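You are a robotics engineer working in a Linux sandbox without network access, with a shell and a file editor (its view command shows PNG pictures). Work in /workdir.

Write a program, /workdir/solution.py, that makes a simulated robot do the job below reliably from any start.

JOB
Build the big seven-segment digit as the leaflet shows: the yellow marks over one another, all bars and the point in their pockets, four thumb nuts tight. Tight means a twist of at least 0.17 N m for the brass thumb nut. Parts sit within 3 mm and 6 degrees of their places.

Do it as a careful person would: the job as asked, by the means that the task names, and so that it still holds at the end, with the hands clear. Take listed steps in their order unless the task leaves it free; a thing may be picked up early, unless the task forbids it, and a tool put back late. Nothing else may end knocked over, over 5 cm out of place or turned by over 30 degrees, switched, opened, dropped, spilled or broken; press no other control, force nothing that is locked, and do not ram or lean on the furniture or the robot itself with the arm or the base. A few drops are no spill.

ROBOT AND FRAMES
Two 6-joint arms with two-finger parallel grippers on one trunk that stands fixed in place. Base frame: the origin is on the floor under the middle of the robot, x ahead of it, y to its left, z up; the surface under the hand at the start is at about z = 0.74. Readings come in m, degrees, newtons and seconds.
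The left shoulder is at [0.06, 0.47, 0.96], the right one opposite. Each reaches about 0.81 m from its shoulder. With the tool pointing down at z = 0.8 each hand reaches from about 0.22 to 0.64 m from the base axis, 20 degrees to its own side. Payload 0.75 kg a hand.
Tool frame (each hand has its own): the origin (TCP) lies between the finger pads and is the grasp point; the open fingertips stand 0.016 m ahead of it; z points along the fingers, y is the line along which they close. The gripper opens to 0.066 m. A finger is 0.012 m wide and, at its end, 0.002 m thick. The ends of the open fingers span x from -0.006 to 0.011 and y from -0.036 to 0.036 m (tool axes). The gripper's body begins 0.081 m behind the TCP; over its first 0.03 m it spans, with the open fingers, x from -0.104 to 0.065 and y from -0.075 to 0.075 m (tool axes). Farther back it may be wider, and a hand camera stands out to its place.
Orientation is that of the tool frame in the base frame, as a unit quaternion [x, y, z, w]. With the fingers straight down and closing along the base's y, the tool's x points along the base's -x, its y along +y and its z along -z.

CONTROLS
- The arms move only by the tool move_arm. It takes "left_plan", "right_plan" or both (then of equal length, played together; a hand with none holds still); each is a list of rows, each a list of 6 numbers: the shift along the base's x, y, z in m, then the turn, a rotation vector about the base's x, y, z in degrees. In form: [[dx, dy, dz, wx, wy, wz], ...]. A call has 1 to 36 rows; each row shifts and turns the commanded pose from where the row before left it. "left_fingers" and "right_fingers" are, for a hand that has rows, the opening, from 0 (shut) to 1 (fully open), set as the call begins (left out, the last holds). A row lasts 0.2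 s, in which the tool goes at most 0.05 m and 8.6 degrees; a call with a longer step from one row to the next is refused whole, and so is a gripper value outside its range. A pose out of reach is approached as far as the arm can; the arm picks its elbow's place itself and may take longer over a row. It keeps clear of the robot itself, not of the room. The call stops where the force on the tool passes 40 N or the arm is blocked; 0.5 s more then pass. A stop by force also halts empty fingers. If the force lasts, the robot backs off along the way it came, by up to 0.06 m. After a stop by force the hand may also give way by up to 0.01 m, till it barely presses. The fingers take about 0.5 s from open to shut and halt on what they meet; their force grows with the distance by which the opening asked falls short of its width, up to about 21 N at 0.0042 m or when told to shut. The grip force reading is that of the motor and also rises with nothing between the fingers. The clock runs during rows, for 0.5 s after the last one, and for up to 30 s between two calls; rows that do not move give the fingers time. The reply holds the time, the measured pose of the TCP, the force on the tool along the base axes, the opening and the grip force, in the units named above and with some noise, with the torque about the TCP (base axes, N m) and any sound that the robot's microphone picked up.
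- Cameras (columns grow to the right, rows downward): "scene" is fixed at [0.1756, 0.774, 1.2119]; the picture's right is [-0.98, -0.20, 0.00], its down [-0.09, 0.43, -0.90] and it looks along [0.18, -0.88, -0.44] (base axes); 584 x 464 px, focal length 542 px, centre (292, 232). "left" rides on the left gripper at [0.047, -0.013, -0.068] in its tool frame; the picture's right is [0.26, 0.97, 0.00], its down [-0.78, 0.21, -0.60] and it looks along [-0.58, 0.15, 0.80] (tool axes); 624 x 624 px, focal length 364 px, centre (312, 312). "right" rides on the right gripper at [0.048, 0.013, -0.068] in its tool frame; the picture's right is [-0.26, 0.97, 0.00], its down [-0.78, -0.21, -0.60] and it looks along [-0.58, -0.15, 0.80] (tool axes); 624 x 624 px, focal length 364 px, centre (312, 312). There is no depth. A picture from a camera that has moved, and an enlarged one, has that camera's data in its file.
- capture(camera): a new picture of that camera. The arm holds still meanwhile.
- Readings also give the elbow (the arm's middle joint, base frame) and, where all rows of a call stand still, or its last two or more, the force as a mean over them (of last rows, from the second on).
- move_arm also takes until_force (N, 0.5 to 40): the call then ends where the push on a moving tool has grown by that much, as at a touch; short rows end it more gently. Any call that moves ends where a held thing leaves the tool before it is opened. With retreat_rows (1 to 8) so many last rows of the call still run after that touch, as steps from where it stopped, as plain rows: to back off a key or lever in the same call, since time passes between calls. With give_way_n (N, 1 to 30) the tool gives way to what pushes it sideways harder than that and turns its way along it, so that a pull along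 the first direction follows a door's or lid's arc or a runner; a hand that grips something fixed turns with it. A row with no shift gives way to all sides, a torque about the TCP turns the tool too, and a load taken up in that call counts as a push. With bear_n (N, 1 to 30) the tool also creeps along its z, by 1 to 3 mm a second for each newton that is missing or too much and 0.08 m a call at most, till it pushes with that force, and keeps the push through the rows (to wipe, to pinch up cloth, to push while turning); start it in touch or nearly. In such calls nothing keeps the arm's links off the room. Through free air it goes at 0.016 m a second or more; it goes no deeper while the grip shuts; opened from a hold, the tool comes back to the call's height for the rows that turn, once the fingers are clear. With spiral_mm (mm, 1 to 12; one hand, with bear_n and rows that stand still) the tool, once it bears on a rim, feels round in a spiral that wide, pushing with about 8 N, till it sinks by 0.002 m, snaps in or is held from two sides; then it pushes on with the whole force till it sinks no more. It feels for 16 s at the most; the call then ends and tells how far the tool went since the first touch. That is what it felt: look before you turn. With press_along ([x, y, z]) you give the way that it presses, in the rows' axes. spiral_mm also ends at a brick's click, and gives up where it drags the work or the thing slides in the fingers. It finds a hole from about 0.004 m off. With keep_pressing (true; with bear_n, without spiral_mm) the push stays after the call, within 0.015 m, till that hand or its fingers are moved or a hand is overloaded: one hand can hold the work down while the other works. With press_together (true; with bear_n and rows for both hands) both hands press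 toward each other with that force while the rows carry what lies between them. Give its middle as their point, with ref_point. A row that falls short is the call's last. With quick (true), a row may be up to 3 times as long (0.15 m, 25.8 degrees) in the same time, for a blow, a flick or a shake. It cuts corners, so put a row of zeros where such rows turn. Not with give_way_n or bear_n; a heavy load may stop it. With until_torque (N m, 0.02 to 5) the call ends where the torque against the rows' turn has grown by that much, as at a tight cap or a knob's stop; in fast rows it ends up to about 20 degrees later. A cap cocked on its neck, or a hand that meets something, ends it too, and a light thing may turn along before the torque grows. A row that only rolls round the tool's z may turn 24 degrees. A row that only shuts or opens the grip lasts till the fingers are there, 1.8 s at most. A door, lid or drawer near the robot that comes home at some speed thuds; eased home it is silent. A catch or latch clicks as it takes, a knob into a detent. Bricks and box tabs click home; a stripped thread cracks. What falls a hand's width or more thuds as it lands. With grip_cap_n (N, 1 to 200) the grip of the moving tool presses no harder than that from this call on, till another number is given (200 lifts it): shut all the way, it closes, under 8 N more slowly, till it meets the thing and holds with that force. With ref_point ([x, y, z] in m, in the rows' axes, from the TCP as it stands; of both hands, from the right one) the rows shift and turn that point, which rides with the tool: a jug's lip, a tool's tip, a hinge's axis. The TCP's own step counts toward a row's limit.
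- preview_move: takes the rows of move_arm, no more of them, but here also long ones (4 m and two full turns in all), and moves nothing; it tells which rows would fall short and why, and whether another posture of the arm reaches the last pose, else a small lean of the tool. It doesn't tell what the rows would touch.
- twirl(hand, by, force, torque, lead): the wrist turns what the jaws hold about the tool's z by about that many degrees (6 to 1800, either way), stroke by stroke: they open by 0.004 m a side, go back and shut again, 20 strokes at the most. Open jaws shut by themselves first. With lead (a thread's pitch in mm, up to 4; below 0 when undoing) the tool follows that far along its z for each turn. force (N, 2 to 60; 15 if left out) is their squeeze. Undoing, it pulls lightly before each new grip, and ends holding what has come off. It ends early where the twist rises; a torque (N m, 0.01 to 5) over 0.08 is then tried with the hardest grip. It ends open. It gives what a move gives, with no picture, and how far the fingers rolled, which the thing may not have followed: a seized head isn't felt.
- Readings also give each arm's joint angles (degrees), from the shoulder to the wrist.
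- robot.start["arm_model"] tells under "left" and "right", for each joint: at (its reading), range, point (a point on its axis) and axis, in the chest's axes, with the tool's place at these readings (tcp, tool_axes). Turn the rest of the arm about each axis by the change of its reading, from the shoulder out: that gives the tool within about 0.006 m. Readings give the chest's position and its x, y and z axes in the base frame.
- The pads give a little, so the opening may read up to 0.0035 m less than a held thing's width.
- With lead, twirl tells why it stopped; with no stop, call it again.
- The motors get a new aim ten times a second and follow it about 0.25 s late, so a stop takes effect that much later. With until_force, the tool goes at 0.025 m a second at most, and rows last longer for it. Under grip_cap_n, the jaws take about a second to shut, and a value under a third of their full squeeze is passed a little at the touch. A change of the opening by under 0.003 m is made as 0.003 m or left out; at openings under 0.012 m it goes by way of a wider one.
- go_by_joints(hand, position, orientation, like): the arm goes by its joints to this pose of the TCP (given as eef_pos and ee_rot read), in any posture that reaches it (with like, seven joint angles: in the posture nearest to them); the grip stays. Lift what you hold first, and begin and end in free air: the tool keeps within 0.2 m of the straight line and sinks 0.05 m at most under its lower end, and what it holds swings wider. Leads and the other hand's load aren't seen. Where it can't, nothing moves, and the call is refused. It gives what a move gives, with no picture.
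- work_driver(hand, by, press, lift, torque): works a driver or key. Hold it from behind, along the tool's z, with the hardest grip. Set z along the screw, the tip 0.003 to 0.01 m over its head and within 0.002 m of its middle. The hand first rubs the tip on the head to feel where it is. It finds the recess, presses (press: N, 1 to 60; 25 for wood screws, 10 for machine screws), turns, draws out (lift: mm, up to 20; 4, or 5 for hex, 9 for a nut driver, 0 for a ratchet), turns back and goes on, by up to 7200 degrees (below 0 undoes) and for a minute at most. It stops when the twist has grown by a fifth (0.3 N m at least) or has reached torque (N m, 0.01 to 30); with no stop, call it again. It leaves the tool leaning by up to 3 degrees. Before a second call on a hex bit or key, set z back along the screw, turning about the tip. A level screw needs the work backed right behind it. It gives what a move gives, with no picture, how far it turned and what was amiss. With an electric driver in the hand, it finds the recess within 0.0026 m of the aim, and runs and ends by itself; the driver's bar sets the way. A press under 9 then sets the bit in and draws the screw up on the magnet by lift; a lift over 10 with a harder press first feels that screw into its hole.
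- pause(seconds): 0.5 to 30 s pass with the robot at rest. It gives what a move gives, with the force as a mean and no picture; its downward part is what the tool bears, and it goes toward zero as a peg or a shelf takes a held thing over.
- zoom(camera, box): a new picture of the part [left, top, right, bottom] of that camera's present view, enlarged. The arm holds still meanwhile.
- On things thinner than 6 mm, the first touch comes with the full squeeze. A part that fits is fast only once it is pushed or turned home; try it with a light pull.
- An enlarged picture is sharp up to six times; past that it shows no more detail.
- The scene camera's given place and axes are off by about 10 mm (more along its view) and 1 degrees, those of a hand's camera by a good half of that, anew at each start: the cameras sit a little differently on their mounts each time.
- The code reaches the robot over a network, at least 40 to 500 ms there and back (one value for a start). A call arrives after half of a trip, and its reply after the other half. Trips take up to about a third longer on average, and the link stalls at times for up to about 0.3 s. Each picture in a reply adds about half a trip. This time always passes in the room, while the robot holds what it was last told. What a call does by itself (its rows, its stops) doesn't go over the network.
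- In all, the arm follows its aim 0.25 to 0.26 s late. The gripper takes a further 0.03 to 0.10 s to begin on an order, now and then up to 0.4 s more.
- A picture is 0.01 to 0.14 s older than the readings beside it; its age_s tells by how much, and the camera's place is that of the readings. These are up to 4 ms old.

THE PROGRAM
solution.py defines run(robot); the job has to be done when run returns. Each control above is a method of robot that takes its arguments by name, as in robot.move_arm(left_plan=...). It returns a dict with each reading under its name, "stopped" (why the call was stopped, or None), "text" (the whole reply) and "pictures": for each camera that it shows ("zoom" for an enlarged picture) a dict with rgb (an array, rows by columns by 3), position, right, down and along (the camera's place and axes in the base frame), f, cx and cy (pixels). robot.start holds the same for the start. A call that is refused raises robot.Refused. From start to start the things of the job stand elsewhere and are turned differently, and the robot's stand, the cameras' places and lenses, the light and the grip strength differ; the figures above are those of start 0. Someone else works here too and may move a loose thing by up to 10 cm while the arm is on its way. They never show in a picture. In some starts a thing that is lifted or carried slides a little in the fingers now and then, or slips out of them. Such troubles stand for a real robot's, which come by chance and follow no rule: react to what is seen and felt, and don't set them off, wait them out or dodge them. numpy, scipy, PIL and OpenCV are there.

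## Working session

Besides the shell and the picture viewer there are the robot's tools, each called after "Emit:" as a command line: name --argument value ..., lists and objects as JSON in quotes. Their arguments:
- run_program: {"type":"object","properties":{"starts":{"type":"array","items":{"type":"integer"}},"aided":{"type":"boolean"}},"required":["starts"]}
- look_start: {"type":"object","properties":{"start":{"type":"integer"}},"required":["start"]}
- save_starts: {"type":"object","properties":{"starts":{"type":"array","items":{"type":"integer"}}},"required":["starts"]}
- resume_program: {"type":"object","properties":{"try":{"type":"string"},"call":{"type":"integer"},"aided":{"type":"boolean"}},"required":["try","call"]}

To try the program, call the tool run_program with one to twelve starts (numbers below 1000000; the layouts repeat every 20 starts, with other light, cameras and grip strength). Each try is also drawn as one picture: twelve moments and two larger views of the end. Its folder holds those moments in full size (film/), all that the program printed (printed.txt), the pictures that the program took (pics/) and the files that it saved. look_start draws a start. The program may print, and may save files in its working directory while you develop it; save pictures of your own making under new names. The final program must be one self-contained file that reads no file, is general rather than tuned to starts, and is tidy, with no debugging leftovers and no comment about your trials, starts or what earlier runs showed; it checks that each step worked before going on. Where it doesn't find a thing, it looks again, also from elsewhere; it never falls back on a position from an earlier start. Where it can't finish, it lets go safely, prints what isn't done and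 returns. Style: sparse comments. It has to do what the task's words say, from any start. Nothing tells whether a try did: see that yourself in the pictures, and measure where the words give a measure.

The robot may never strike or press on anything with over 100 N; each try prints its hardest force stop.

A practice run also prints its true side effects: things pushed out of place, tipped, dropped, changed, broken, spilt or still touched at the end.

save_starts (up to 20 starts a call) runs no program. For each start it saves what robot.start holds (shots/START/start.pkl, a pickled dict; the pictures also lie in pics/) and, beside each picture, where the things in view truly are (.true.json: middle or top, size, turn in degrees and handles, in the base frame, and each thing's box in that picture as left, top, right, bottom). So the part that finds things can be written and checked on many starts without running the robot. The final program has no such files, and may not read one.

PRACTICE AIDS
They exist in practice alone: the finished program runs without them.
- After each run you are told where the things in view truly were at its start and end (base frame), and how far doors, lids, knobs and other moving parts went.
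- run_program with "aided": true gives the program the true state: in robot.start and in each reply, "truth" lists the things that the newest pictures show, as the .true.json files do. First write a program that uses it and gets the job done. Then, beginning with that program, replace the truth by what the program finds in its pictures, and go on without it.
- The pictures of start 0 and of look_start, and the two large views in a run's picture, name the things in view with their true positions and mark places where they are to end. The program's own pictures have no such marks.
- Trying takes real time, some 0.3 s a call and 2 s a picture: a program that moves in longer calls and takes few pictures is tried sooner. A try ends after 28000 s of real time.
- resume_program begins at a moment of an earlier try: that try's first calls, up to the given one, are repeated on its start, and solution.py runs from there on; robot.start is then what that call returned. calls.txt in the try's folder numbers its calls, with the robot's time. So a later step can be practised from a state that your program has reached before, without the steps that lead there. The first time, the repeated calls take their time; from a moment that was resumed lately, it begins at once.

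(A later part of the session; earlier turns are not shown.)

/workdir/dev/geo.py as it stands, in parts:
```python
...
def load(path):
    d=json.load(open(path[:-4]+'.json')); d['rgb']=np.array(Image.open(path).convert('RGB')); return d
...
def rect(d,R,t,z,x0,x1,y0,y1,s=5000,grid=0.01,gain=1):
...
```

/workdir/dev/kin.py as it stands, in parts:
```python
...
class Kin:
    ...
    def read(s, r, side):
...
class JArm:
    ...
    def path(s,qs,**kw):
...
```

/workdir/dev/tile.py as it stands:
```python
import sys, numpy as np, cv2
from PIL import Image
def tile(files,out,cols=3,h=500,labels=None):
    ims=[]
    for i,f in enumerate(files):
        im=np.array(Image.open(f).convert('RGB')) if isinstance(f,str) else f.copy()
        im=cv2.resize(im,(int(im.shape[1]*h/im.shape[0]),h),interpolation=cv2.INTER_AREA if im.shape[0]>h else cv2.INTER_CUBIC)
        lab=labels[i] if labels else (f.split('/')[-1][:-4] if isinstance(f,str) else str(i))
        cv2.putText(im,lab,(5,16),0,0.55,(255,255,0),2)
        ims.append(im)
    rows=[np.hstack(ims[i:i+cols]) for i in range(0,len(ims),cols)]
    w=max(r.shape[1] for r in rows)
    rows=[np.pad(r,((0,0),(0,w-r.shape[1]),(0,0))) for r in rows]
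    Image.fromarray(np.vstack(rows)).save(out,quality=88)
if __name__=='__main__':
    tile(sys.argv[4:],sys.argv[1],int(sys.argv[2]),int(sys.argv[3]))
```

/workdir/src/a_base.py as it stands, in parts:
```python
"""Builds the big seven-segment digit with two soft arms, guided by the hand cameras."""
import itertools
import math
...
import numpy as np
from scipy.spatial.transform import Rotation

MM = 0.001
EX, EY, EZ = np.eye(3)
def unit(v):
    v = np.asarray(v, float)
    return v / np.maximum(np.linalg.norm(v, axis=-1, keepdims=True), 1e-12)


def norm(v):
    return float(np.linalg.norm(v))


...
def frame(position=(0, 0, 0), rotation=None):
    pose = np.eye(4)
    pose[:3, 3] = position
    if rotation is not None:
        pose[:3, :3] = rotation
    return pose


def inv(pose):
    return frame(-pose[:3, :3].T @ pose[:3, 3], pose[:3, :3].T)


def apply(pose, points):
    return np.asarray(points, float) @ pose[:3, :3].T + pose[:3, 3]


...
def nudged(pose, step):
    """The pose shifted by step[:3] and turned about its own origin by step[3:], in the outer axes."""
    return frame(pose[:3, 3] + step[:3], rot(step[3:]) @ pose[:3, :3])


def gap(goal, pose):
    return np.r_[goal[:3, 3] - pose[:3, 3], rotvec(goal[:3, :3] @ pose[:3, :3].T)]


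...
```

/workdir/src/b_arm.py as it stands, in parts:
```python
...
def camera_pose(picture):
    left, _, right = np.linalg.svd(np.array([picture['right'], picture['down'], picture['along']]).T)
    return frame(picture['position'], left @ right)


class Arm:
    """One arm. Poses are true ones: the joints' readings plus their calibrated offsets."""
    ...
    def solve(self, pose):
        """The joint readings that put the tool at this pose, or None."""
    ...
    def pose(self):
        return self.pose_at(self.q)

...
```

View /workdir/view/a.jpg

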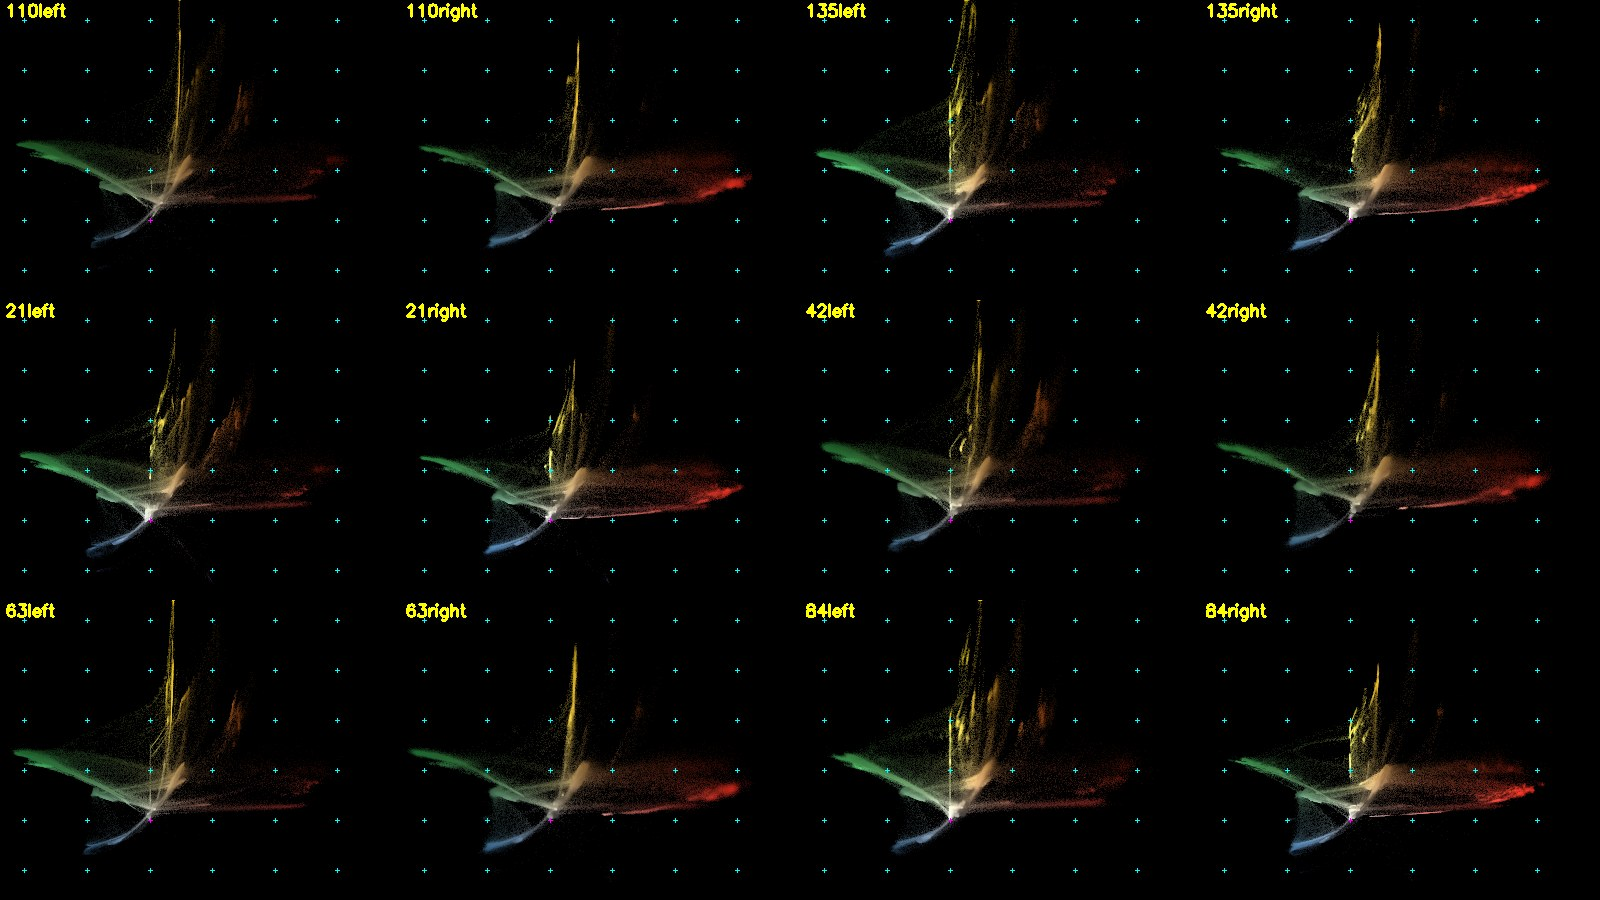

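```bash
cd /workdir; cat > src/c_shapes.py <<'E'


GOLD, RED, GREEN, PALE, DARK, ANY = range(6)


def box(x0, x1, y0, y1):
    return np.array([(x0, y0), (x1, y0), (x1, y1), (x0, y1)], float)


def oblong(x, y, length, width):
    return box(x - length / 2, x + length / 2, y - width / 2, y + width / 2)


def circle(x, y, radius, sides=32):
    turns = (np.arange(sides) + 0.5) * 2 * np.pi / sides
    return np.c_[x + radius * np.cos(turns), y + radius * np.sin(turns)]


def raised(outline, z):
    return np.c_[outline, np.full(len(outline), z)] * MM


def hull_planes(points):
    planes = ConvexHull(points).equations
    return planes[np.unique(planes.round(6), axis=0, return_index=True)[1]]


def moved_planes(pose, planes):
    normals = planes[:, :3] @ pose[:3, :3].T
    return np.c_[normals, planes[:, 3] - normals @ pose[:3, 3]]


class Shape:
    """A thing's model, given in millimetres: edges to look for, and convex solids that take up room."""

    def __init__(self, name, paint, step):
        self.name, self.paint, self.step = name, paint, step * MM
        self.solids, self.hulls, self.rows = [], [], []

    def edge(self, start, end, faces, inward, paint, kind):
        count = max(1, round(norm(end - start) / self.step))
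        for share in (np.arange(count) + 0.5) / count:
            self.rows.append(np.r_[start + (end - start) * share, unit(end - start), *faces, inward, paint, kind])

    def sides(self, outline, z):
        ring = raised(outline, z)
        return [(a, b, unit(np.cross(b - a, EZ))) for a, b in zip(ring, np.roll(ring, -1, 0))]

    def solid(self, points):
        self.hulls.append(points)
        self.solids.append(hull_planes(points))

    def prism(self, outline, low, high, paint=None, rims=(True, True), creases=False):
        """An upright block. Its edges count on the thing's outline, and the top rim everywhere."""
        paint = self.paint if paint is None else paint
        self.solid(np.r_[raised(outline, low), raised(outline, high)])
        for z, face, wanted in zip((low, high), (-EZ, EZ), rims):
            for a, b, out in self.sides(outline, z) if wanted else ():
                self.edge(a, b, (face, out), -face - out, paint, 'crease' == ('crease' if creases else ''))
        sides = self.sides(outline, low)
        for (a, _, out), (_, _, before) in zip(sides, sides[-1:] + sides):
            self.edge(a, a + EZ * (high - low) * MM, (before, out), -before - out, paint, 0)

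    def patch(self, outline, z, paint, face=EZ):
        """A painted area on a face, or with paint ANY the rim of a hole."""
        for a, b, out in self.sides(outline, z):
            self.edge(a, b, (face, face), -out, paint, 2)

    def finish(self):
        table = np.array(self.rows)
        self.points, self.tangents, self.face_a, self.face_b, self.inward = np.split(table[:, :15], 5, axis=1)
        self.paints, self.kinds = table[:, 15:].T.astype(int)
        self.corners = np.concatenate(self.hulls)
        self.middle = (self.corners.min(0) + self.corners.max(0)) / 2
        self.height = self.corners[:, 2].max()
        self.radius = np.linalg.norm(self.corners - self.middle, axis=1).max()
        return self


STUDS = np.array([(x, y, 0) for x in (92, -92) for y in (48, -48)]) * MM
CROSS_BARS = [(56, 0), (0, 0), (-56, 0)]
UPRIGHT_BARS = [(28, 28), (28, -28), (-28, 28), (-28, -28)]
POINT_PLACE = (-56, -48)


def segments(length, width):
    return ([oblong(x, y, width, length) for x, y in CROSS_BARS]
            + [oblong(x, y, length, width) for x, y in UPRIGHT_BARS])


def base_shape():
    shape = Shape('base', PALE, 4)
    shape.prism(oblong(0, 0, 224, 136), 0, 10)
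    shape.patch(box(-110, -88, -30, 30), 10, GOLD)
    for x, y, _ in STUDS / MM:
        shape.prism(circle(x, y, 3, 16), 10, 66, ANY, rims=(False, False))
    return shape.finish()


def board_shape():
    shape = Shape('lamp board', GREEN, 4)
    shape.prism(oblong(0, 0, 212, 124), 0, 3)
    shape.prism(oblong(-28, 0, 14, 26), 3, 15, DARK)
    shape.patch(box(-103.5, -90.5, -30, 30), 3, GOLD)
    for outline in segments(38.4, 7.2):
        shape.patch(outline, 3, ANY)
    for x, y, _ in STUDS / MM:
        shape.patch(circle(x, y, 3.65, 8), 3, ANY)
    return shape.finish()


def reflector_shape():
    shape = Shape('reflector', DARK, 4)
    shape.prism(oblong(0, 0, 212, 124), 0, 12)
    shape.patch(box(-103.5, -90.5, -30, 30), 12, GOLD)
    for outline in segments(38.8, 12.8) + [oblong(x, 0, 34, 34) for x in (-28, 28)]:
        shape.patch(outline, 12, ANY)
    shape.patch(circle(*POINT_PLACE, 5.35, 12), 12, ANY)
    for x, y, _ in STUDS / MM:
        shape.prism(circle(x, y, 9, 16), 12, 20, rims=(False, True))
        shape.patch(circle(x, y, 3.5, 8), 20, ANY)
    return shape.finish()


BASE, BOARD, REFLECTOR = base_shape(), board_shape(), reflector_shape()
E
sed -i "s/'crease' == ('crease' if creases else '')/creases/" src/c_shapes.py
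sed -i 's/^from scipy.spatial.transform import Rotation/from scipy.spatial import ConvexHull\nfrom scipy.spatial.transform import Rotation/' src/a_base.py
cat > src/d_vision.py <<'E'


def ramp(value, start, end):
    return np.clip((value - start) / (end - start), 0, 1)


def likeness(rgb, paint):
    """How much colours look like a paint rather than like the wooden tray, from 0 to 1."""
    logs = np.log(rgb + np.float32(8))
    warm, dry, light = logs[..., 0] - logs[..., 1], logs[..., 1] - logs[..., 2], rgb.mean(-1)
    if paint == GOLD:
        golden = np.maximum(ramp(dry - 1.6 * warm, 0.17, 0.37), ramp(dry, 0.68, 0.92))
        return golden * ramp(warm, -0.2, -0.05) * ramp(warm - 0.25 * dry, 0.5, 0.35)
    if paint == RED:
        return ramp(warm - 0.55 * dry, 0.08, 0.35)
    if paint == GREEN:
        return ramp(warm, 0, -0.2)
    if paint == PALE:
        return ramp(np.hypot(1.5 * (warm - 0.03), dry - 0.06), 0.36, 0.2) * ramp(light, 55, 85)
    if paint == DARK:
        return ramp(np.hypot(warm, dry - 0.05), 0.45, 0.25) * ramp(light, 130, 90)
    return np.ones_like(light)


def hidden(eye, points, solids, margin=0.0):
    """Which points lie behind any of these convex solids, seen from the eye."""
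    result = np.zeros(len(points), bool)
    rays = points - eye
    reach = 1 - 0.6 * MM / np.linalg.norm(rays, axis=1)
    for planes in solids:
        slope = rays @ planes[:, :3].T
        share = (margin - planes[:, :3] @ eye - planes[:, 3]) / np.where(slope == 0, 1e-12, slope)
        enter = np.where(slope < 0, share, 0).max(1)
        leave = np.where(slope >= 0, share, 1).min(1)
        result |= (enter < leave) & (enter < reach)
    return result


class Picture:
    """A hand camera's picture with the camera's true pose and whatever stands in front of the scene."""

    def __init__(self, data, pose, blockers=()):
        self.rgb = data['rgb'].astype(np.float32)
        self.size = np.array(self.rgb.shape[1::-1])
        self.focal, self.centre = data['f'], np.array([data['cx'], data['cy']]) - 0.5
        self.pose, self.blockers = pose, list(blockers)

    @property
    def eye(self):
        return self.pose[:3, 3]

    def local(self, points):
        return (points - self.eye) @ self.pose[:3, :3]

    def project(self, points):
        local = self.local(points)
        return local[..., :2] / np.maximum(local[..., 2:], 1e-3) * self.focal + self.centre

    def on_level(self, pixels, z):
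        """Where the rays through these pixels meet the level z."""
        flat = (np.asarray(pixels, float) - self.centre) / self.focal
        rays = np.concatenate([flat, np.ones_like(flat[..., :1])], -1) @ self.pose[:3, :3].T
        return self.eye + rays * (z - self.eye[2]) / np.minimum(rays[..., 2:], -1e-3)

    def shows(self, points, also=(), margin=0.7 * MM):
        pixels = self.project(points)
        inside = (pixels > 3).all(1) & (pixels < self.size - 4).all(1)
        inside[inside] = ~hidden(self.eye, points[inside], [*self.blockers, *also], margin)
        return inside

    def sample(self, pixels):
        pixels = pixels.astype(np.float32)
        return cv2.remap(self.rgb, pixels[..., 0], pixels[..., 1], cv2.INTER_LINEAR, borderMode=cv2.BORDER_REPLICATE)


def visible_edges(shape, pose, picture, others=()):
    """The model's edge points that the picture can show, and which of them lie on an outline."""
    eye = apply(inv(pose), picture.eye)
    toward = unit(eye - shape.points)
    a, b = (shape.face_a * toward).sum(1), (shape.face_b * toward).sum(1)
    outline = (a * b < 0) | (shape.kinds == 2)
    chosen = np.flatnonzero(np.where(shape.kinds == 0, outline, np.maximum(a, b) > 0.1))
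    chosen = chosen[picture.shows(apply(pose, shape.points[chosen]), others)]
    chosen = chosen[~hidden(eye, shape.points[chosen], shape.solids, -0.15 * MM)]
    return chosen, outline[chosen]


def find_edges(shape, pose, picture, chosen, outline, reach):
    """Looks across each edge for its image: the offsets in pixels, their quality and how the pose moves them."""
    points = apply(pose, shape.points[chosen])
    pixels, local = picture.project(points), picture.local(points)
    along = unit(picture.project(points + 1e-4 * shape.tangents[chosen] @ pose[:3, :3].T) - pixels)
    across = np.c_[along[:, 1], -along[:, 0]]
    inward = picture.project(points + 1e-4 * shape.inward[chosen] @ pose[:3, :3].T) - pixels
    across *= np.where((inward * across).sum(1) > 0, -1, 1)[:, None]
    scale = picture.focal / local[:, 2]
    width = max(reach * np.median(scale), 1.2)
    stride = max(0.5, width / 8)
    offsets = np.arange(-round(2.5 * width / stride) - 7, round(2.5 * width / stride) + 8) * stride
    line = pixels[:, None] + across[:, None] * offsets[:, None]
    colours = sum(picture.sample(line + along[:, None] * shift) for shift in (-1.5, 0, 1.5)) / 3
    colours = cv2.GaussianBlur(colours, (7, 1), 1.2)
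    slope = np.linalg.norm(np.gradient(colours, axis=1), axis=2)
    inner, outer = np.roll(colours, 4, 1), np.roll(colours, -4, 1)
    quality = ramp(np.linalg.norm(inner - outer, axis=2) / (colours.mean(2) + 40), 0.04, 0.25)
    for paint in set(shape.paints[chosen]) - {ANY}:
        rows = shape.paints[chosen] == paint
        within, without = likeness(inner[rows], paint), likeness(outer[rows], paint)
        match = np.where(outline[rows, None], within * (1 - 0.7 * without), np.maximum(within, without))
        quality[rows] *= 0.08 + 0.92 * ramp(match, 0.05, 0.7)
    quality *= (slope > np.roll(slope, 1, 1)) & (slope >= np.roll(slope, -1, 1))
    quality[:, :4] = quality[:, -4:] = 0
    rows, best = np.arange(len(chosen)), (quality * np.exp(-0.5 * (offsets / width) ** 2)).argmax(1).clip(1, None)
    before, peak, after = (slope[rows, best + k] for k in (-1, 0, 1))
    found = offsets[best] + stride * np.clip((before - after) / np.minimum(2 * (before + after) - 4 * peak, -1e-6), -1, 1)
    push = np.c_[across, -(across * local[:, :2]).sum(1) / local[:, 2]] * scale[:, None] @ picture.pose[:3, :3].T
    noise = np.hypot(0.3, 0.1 * MM * scale)
    jacobian = np.c_[push, np.cross(points - pose[:3, 3], push)]
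    return np.c_[found / noise, quality[rows, best], np.maximum(0.35 * width / noise, 1.5), jacobian / noise[:, None]]


class Fit:
    """A model's pose as fitted to pictures; support is the share of its edges that were found there."""

    def __init__(self, shape, pictures, guess, spread, reaches, others=(), axes=np.eye(3), start=None):
        self.shape, self.pose = shape, guess if start is None else start
        self.support, self.matches, self.knowledge = 0.0, 0.0, np.zeros((6, 6))
        scaled = np.kron(np.eye(2), axes.T) / (np.array(spread) * np.repeat([MM, np.pi / 180], 3))[:, None]
        prior = scaled.T @ scaled
        for reach in reaches:
            seen = [(picture, *visible_edges(shape, self.pose, picture, others)) for picture in pictures]
            found = [find_edges(shape, self.pose, *view, reach * MM) for view in seen if len(view[1]) > 3]
            if not found:
                self.support, self.matches = 0.0, 0.0
                break
            table = np.concatenate(found)
            (offset, quality, tolerance), jacobian = table[:, :3].T, table[:, 3:]
            step, pull = np.zeros(6), prior @ gap(guess, self.pose)
            for _ in range(6):
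                weight = quality / (1 + ((offset - jacobian @ step) / tolerance) ** 2)
                weight *= min(1, 25 * len(found) / (weight.sum() + 1e-9)) / (tolerance / 1.5)
                self.knowledge = jacobian.T @ (jacobian * weight[:, None])
                step = np.linalg.solve(self.knowledge + prior, jacobian.T @ (weight * offset) + pull)
            self.pose = nudged(self.pose, step)
            self.matches = (np.sqrt(quality) * (np.abs(offset - jacobian @ step) < 3)).sum()
            self.support = self.matches / len(table)
        self.doubt = np.sqrt(np.diag(np.linalg.inv(self.knowledge + prior)))
E
cat > src/c2_hand.py <<'E'


BLADE = [(-3.5, 0, 16), (7.5, 0, 16), (-3.5, 2, 16), (7.5, 2, 16), (19, 5, -36), (19, 24, -36),
         (-27, 6, -48), (-27, 27, -48), (-27, 7, -60), (-27, 28, -60), (19, 7, -60), (19, 28, -60)]
KNUCKLE = [(x, y, z) for x, z in ((17, -33), (28, -43), (28, -54), (20, -81), (-20, -81), (-20, -33)) for y in (6, 28)]


def block(x0, x1, y0, y1, z0, z1):
    return np.r_[raised(box(x0, x1, y0, y1), z0), raised(box(x0, x1, y0, y1), z1)]


def finger_hulls(opening):
    return [(np.array(part) * MM + EY * opening / 2) * (1, side, 1) for part in (BLADE, KNUCKLE) for side in (1, -1)]


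@functools.lru_cache(None)
def finger_solids(opening):
    return [hull_planes(hull) for hull in finger_hulls(opening)]
E
mv src/c_shapes.py src/c1_shapes.py
sed -i 's/^import itertools/import functools\nimport itertools/' src/a_base.py
cat > dev/lib.py <<'E'
import glob,pickle,json,sys,time,os
for _f in sorted(glob.glob('/workdir/src/*.py')): exec(compile(open(_f).read(),_f,'exec'))
from PIL import Image
from tile import tile
np.set_printoptions(suppress=True,linewidth=220,precision=2)
class FakeRobot:
    def __init__(s,start): s.start=start
def loadrun(name):
    """log entries with rgb attached (lazy path)"""
    d=f'/workdir/runs/{name}'; L=pickle.load(open(d+'/log.pkl','rb'))
    F=[f for f in sorted(glob.glob(d+'/pics/*.png'),key=lambda f:int(os.path.basename(f).split('_')[0])) if not os.path.basename(f).startswith('000_')]
    P=[r for n,k,r in L[1:] if r['pictures']]
    for f,r in zip(F,P): r['file']=f
    return L,P
def data(r):
    d=dict(list(r['pictures'].values())[0]); d['rgb']=np.array(Image.open(r['file']).convert('RGB')); return d
def overlay(pic,items,gain=1.2,fingers=None,im=None):
    im=np.clip(pic.rgb*gain,0,255).astype('u1') if im is None else im
    for shape,pose,*col in items:
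        c,o=visible_edges(shape,pose,pic)
        for u in pic.project(apply(pose,shape.points[c])): cv2.circle(im,(int(u[0]*16),int(u[1]*16)),14,col[0] if col else (255,0,255),-1,cv2.LINE_AA,4)
    return im
E
cat > dev/v1.py <<'E'
from lib import *
L,P=loadrun('012_start42'); rb=FakeRobot(L[0][2]); A={s:Arm(rb,s) for s in ('left','right')}
ims=[]
for r in P:
    if r['tag']!='cal': continue
    d=data(r); a=A[r['side']]; C=camera_pose(d); T=C@inv(a.mount)
    pic=Picture(d,C,[moved_planes(T,p) for p in finger_solids(.066)])
    it=[]
    for sh,g in ((BASE,frame((.385,-.08,.749))),(BOARD,frame((.385,.075,.757))),(REFLECTOR,frame((.385,-.235,.749)))):
        t=time.time(); f=Fit(sh,[pic],g,(20,20,20,4,4,4),(14,10,6,3,1.5,.7,.4)); print(sh.name[:5],round(f.support,2),int(f.matches),round(time.time()-t,2),end=' | ')
        it.append((sh,f.pose))
    print(); ims.append(overlay(pic,it))
tile(ims[:12],'../view/a.jpg',4,480)
E
cd dev; python3 v1.py
```

```text
base 0.39 102 0.02 | lamp  0.89 86 0.01 | refle 0.42 202 0.04 | 
base 0.38 121 0.03 | lamp  0.77 167 0.02 | refle 0.3 65 0.02 | 
base 0.63 170 0.03 | lamp  0.79 271 0.03 | refle 0.27 144 0.04 | 
base 0.59 98 0.02 | lamp  0.85 261 0.02 | refle 0.62 30 0.01 | 
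base 0.71 95 0.02 | lamp  0.85 343 0.03 | refle 0.0 0 0.0 | 
base 0.36 105 0.03 | lamp  0.78 249 0.03 | refle 0.39 102 0.02 | 
base 0.67 167 0.02 | lamp  0.8 339 0.03 | refle 0.79 324 0.03 | 
base 0.43 78 0.02 | lamp  0.77 304 0.03 | refle 0.0 0 0.0 | 
base 0.5 154 0.03 | lamp  0.7 157 0.02 | refle 0.85 366 0.03 | 
base 0.73 107 0.02 | lamp  0.0 0 0.0 | refle 0.89 470 0.04 | 
base 0.37 109 0.03 | lamp  0.87 125 0.02 | refle 0.59 180 0.03 | 
base 0.42 106 0.03 | lamp  0.77 67 0.01 | refle 0.89 431 0.04 | 
base 0.37 93 0.02 | lamp  0.41 1 0.01 | refle 0.92 391 0.03 | 
base 0.84 85 0.02 | lamp  0.0 0 0.0 | refle 0.9 475 0.04 | 
base 0.53 72 0.02 | lamp  0.0 0 0.0 | refle 0.74 372 0.04 | 
base 0.43 123 0.03 | lamp  0.67 242 0.03 | refle 0.77 204 0.03 | 
```

View /workdir/view/a.jpg

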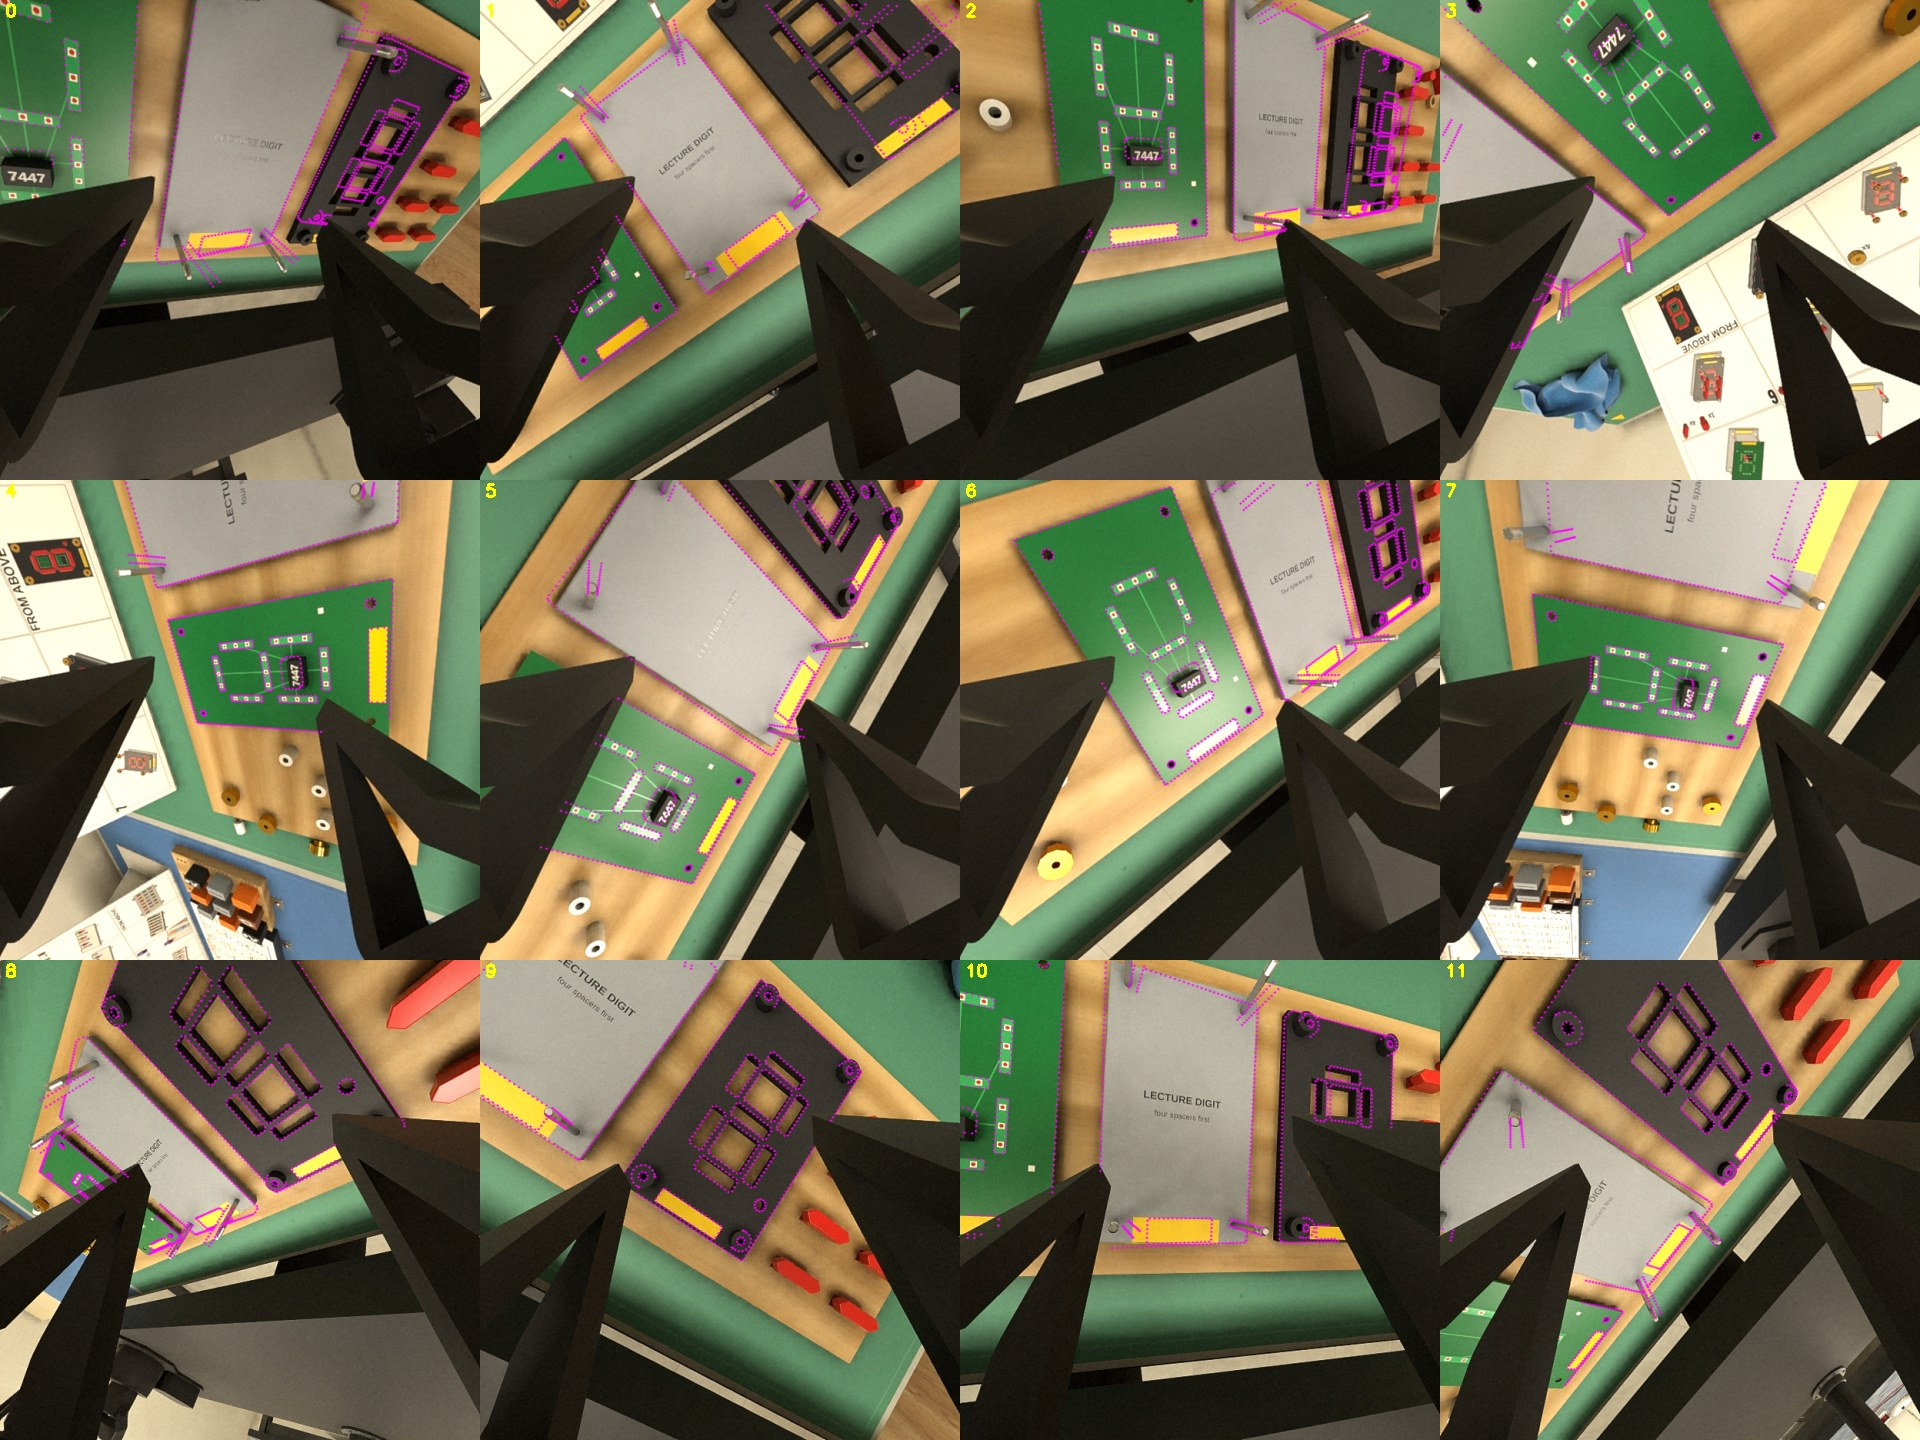

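```bash
cd /workdir/dev; cat > v2.py <<'E'
from lib import *
import geo
L,P=loadrun('012_start42'); rb=FakeRobot(L[0][2]); A={s:Arm(rb,s) for s in ('left','right')}
ims=[]
cal=[r for r in P if r['tag']=='cal']
for i,sh,g in ((6,BOARD,frame((.385,.075,.757))),(5,BOARD,frame((.385,.075,.757))),(11,REFLECTOR,frame((.385,-.235,.749)))):
    r=cal[i]; d=data(r); a=A[r['side']]; C=camera_pose(d); T=C@inv(a.mount)
    pic=Picture(d,C,[moved_planes(T,p) for p in finger_solids(.066)])
    f=Fit(sh,[pic],g,(20,20,20,4,4,4),(14,10,6,3,1.5,.7,.4))
    X=inv(C)@f.pose@inv(g)@frame((.385,-.08,.749))
    ims.append(geo.rect(d,X[:3,:3],X[:3,3],.010,-.13,.13,-.09,.09,s=3600,grid=.01))
tile(ims,'../view/a.jpg',2,648)
E
python3 v2.py
```

```text
(no output)
```

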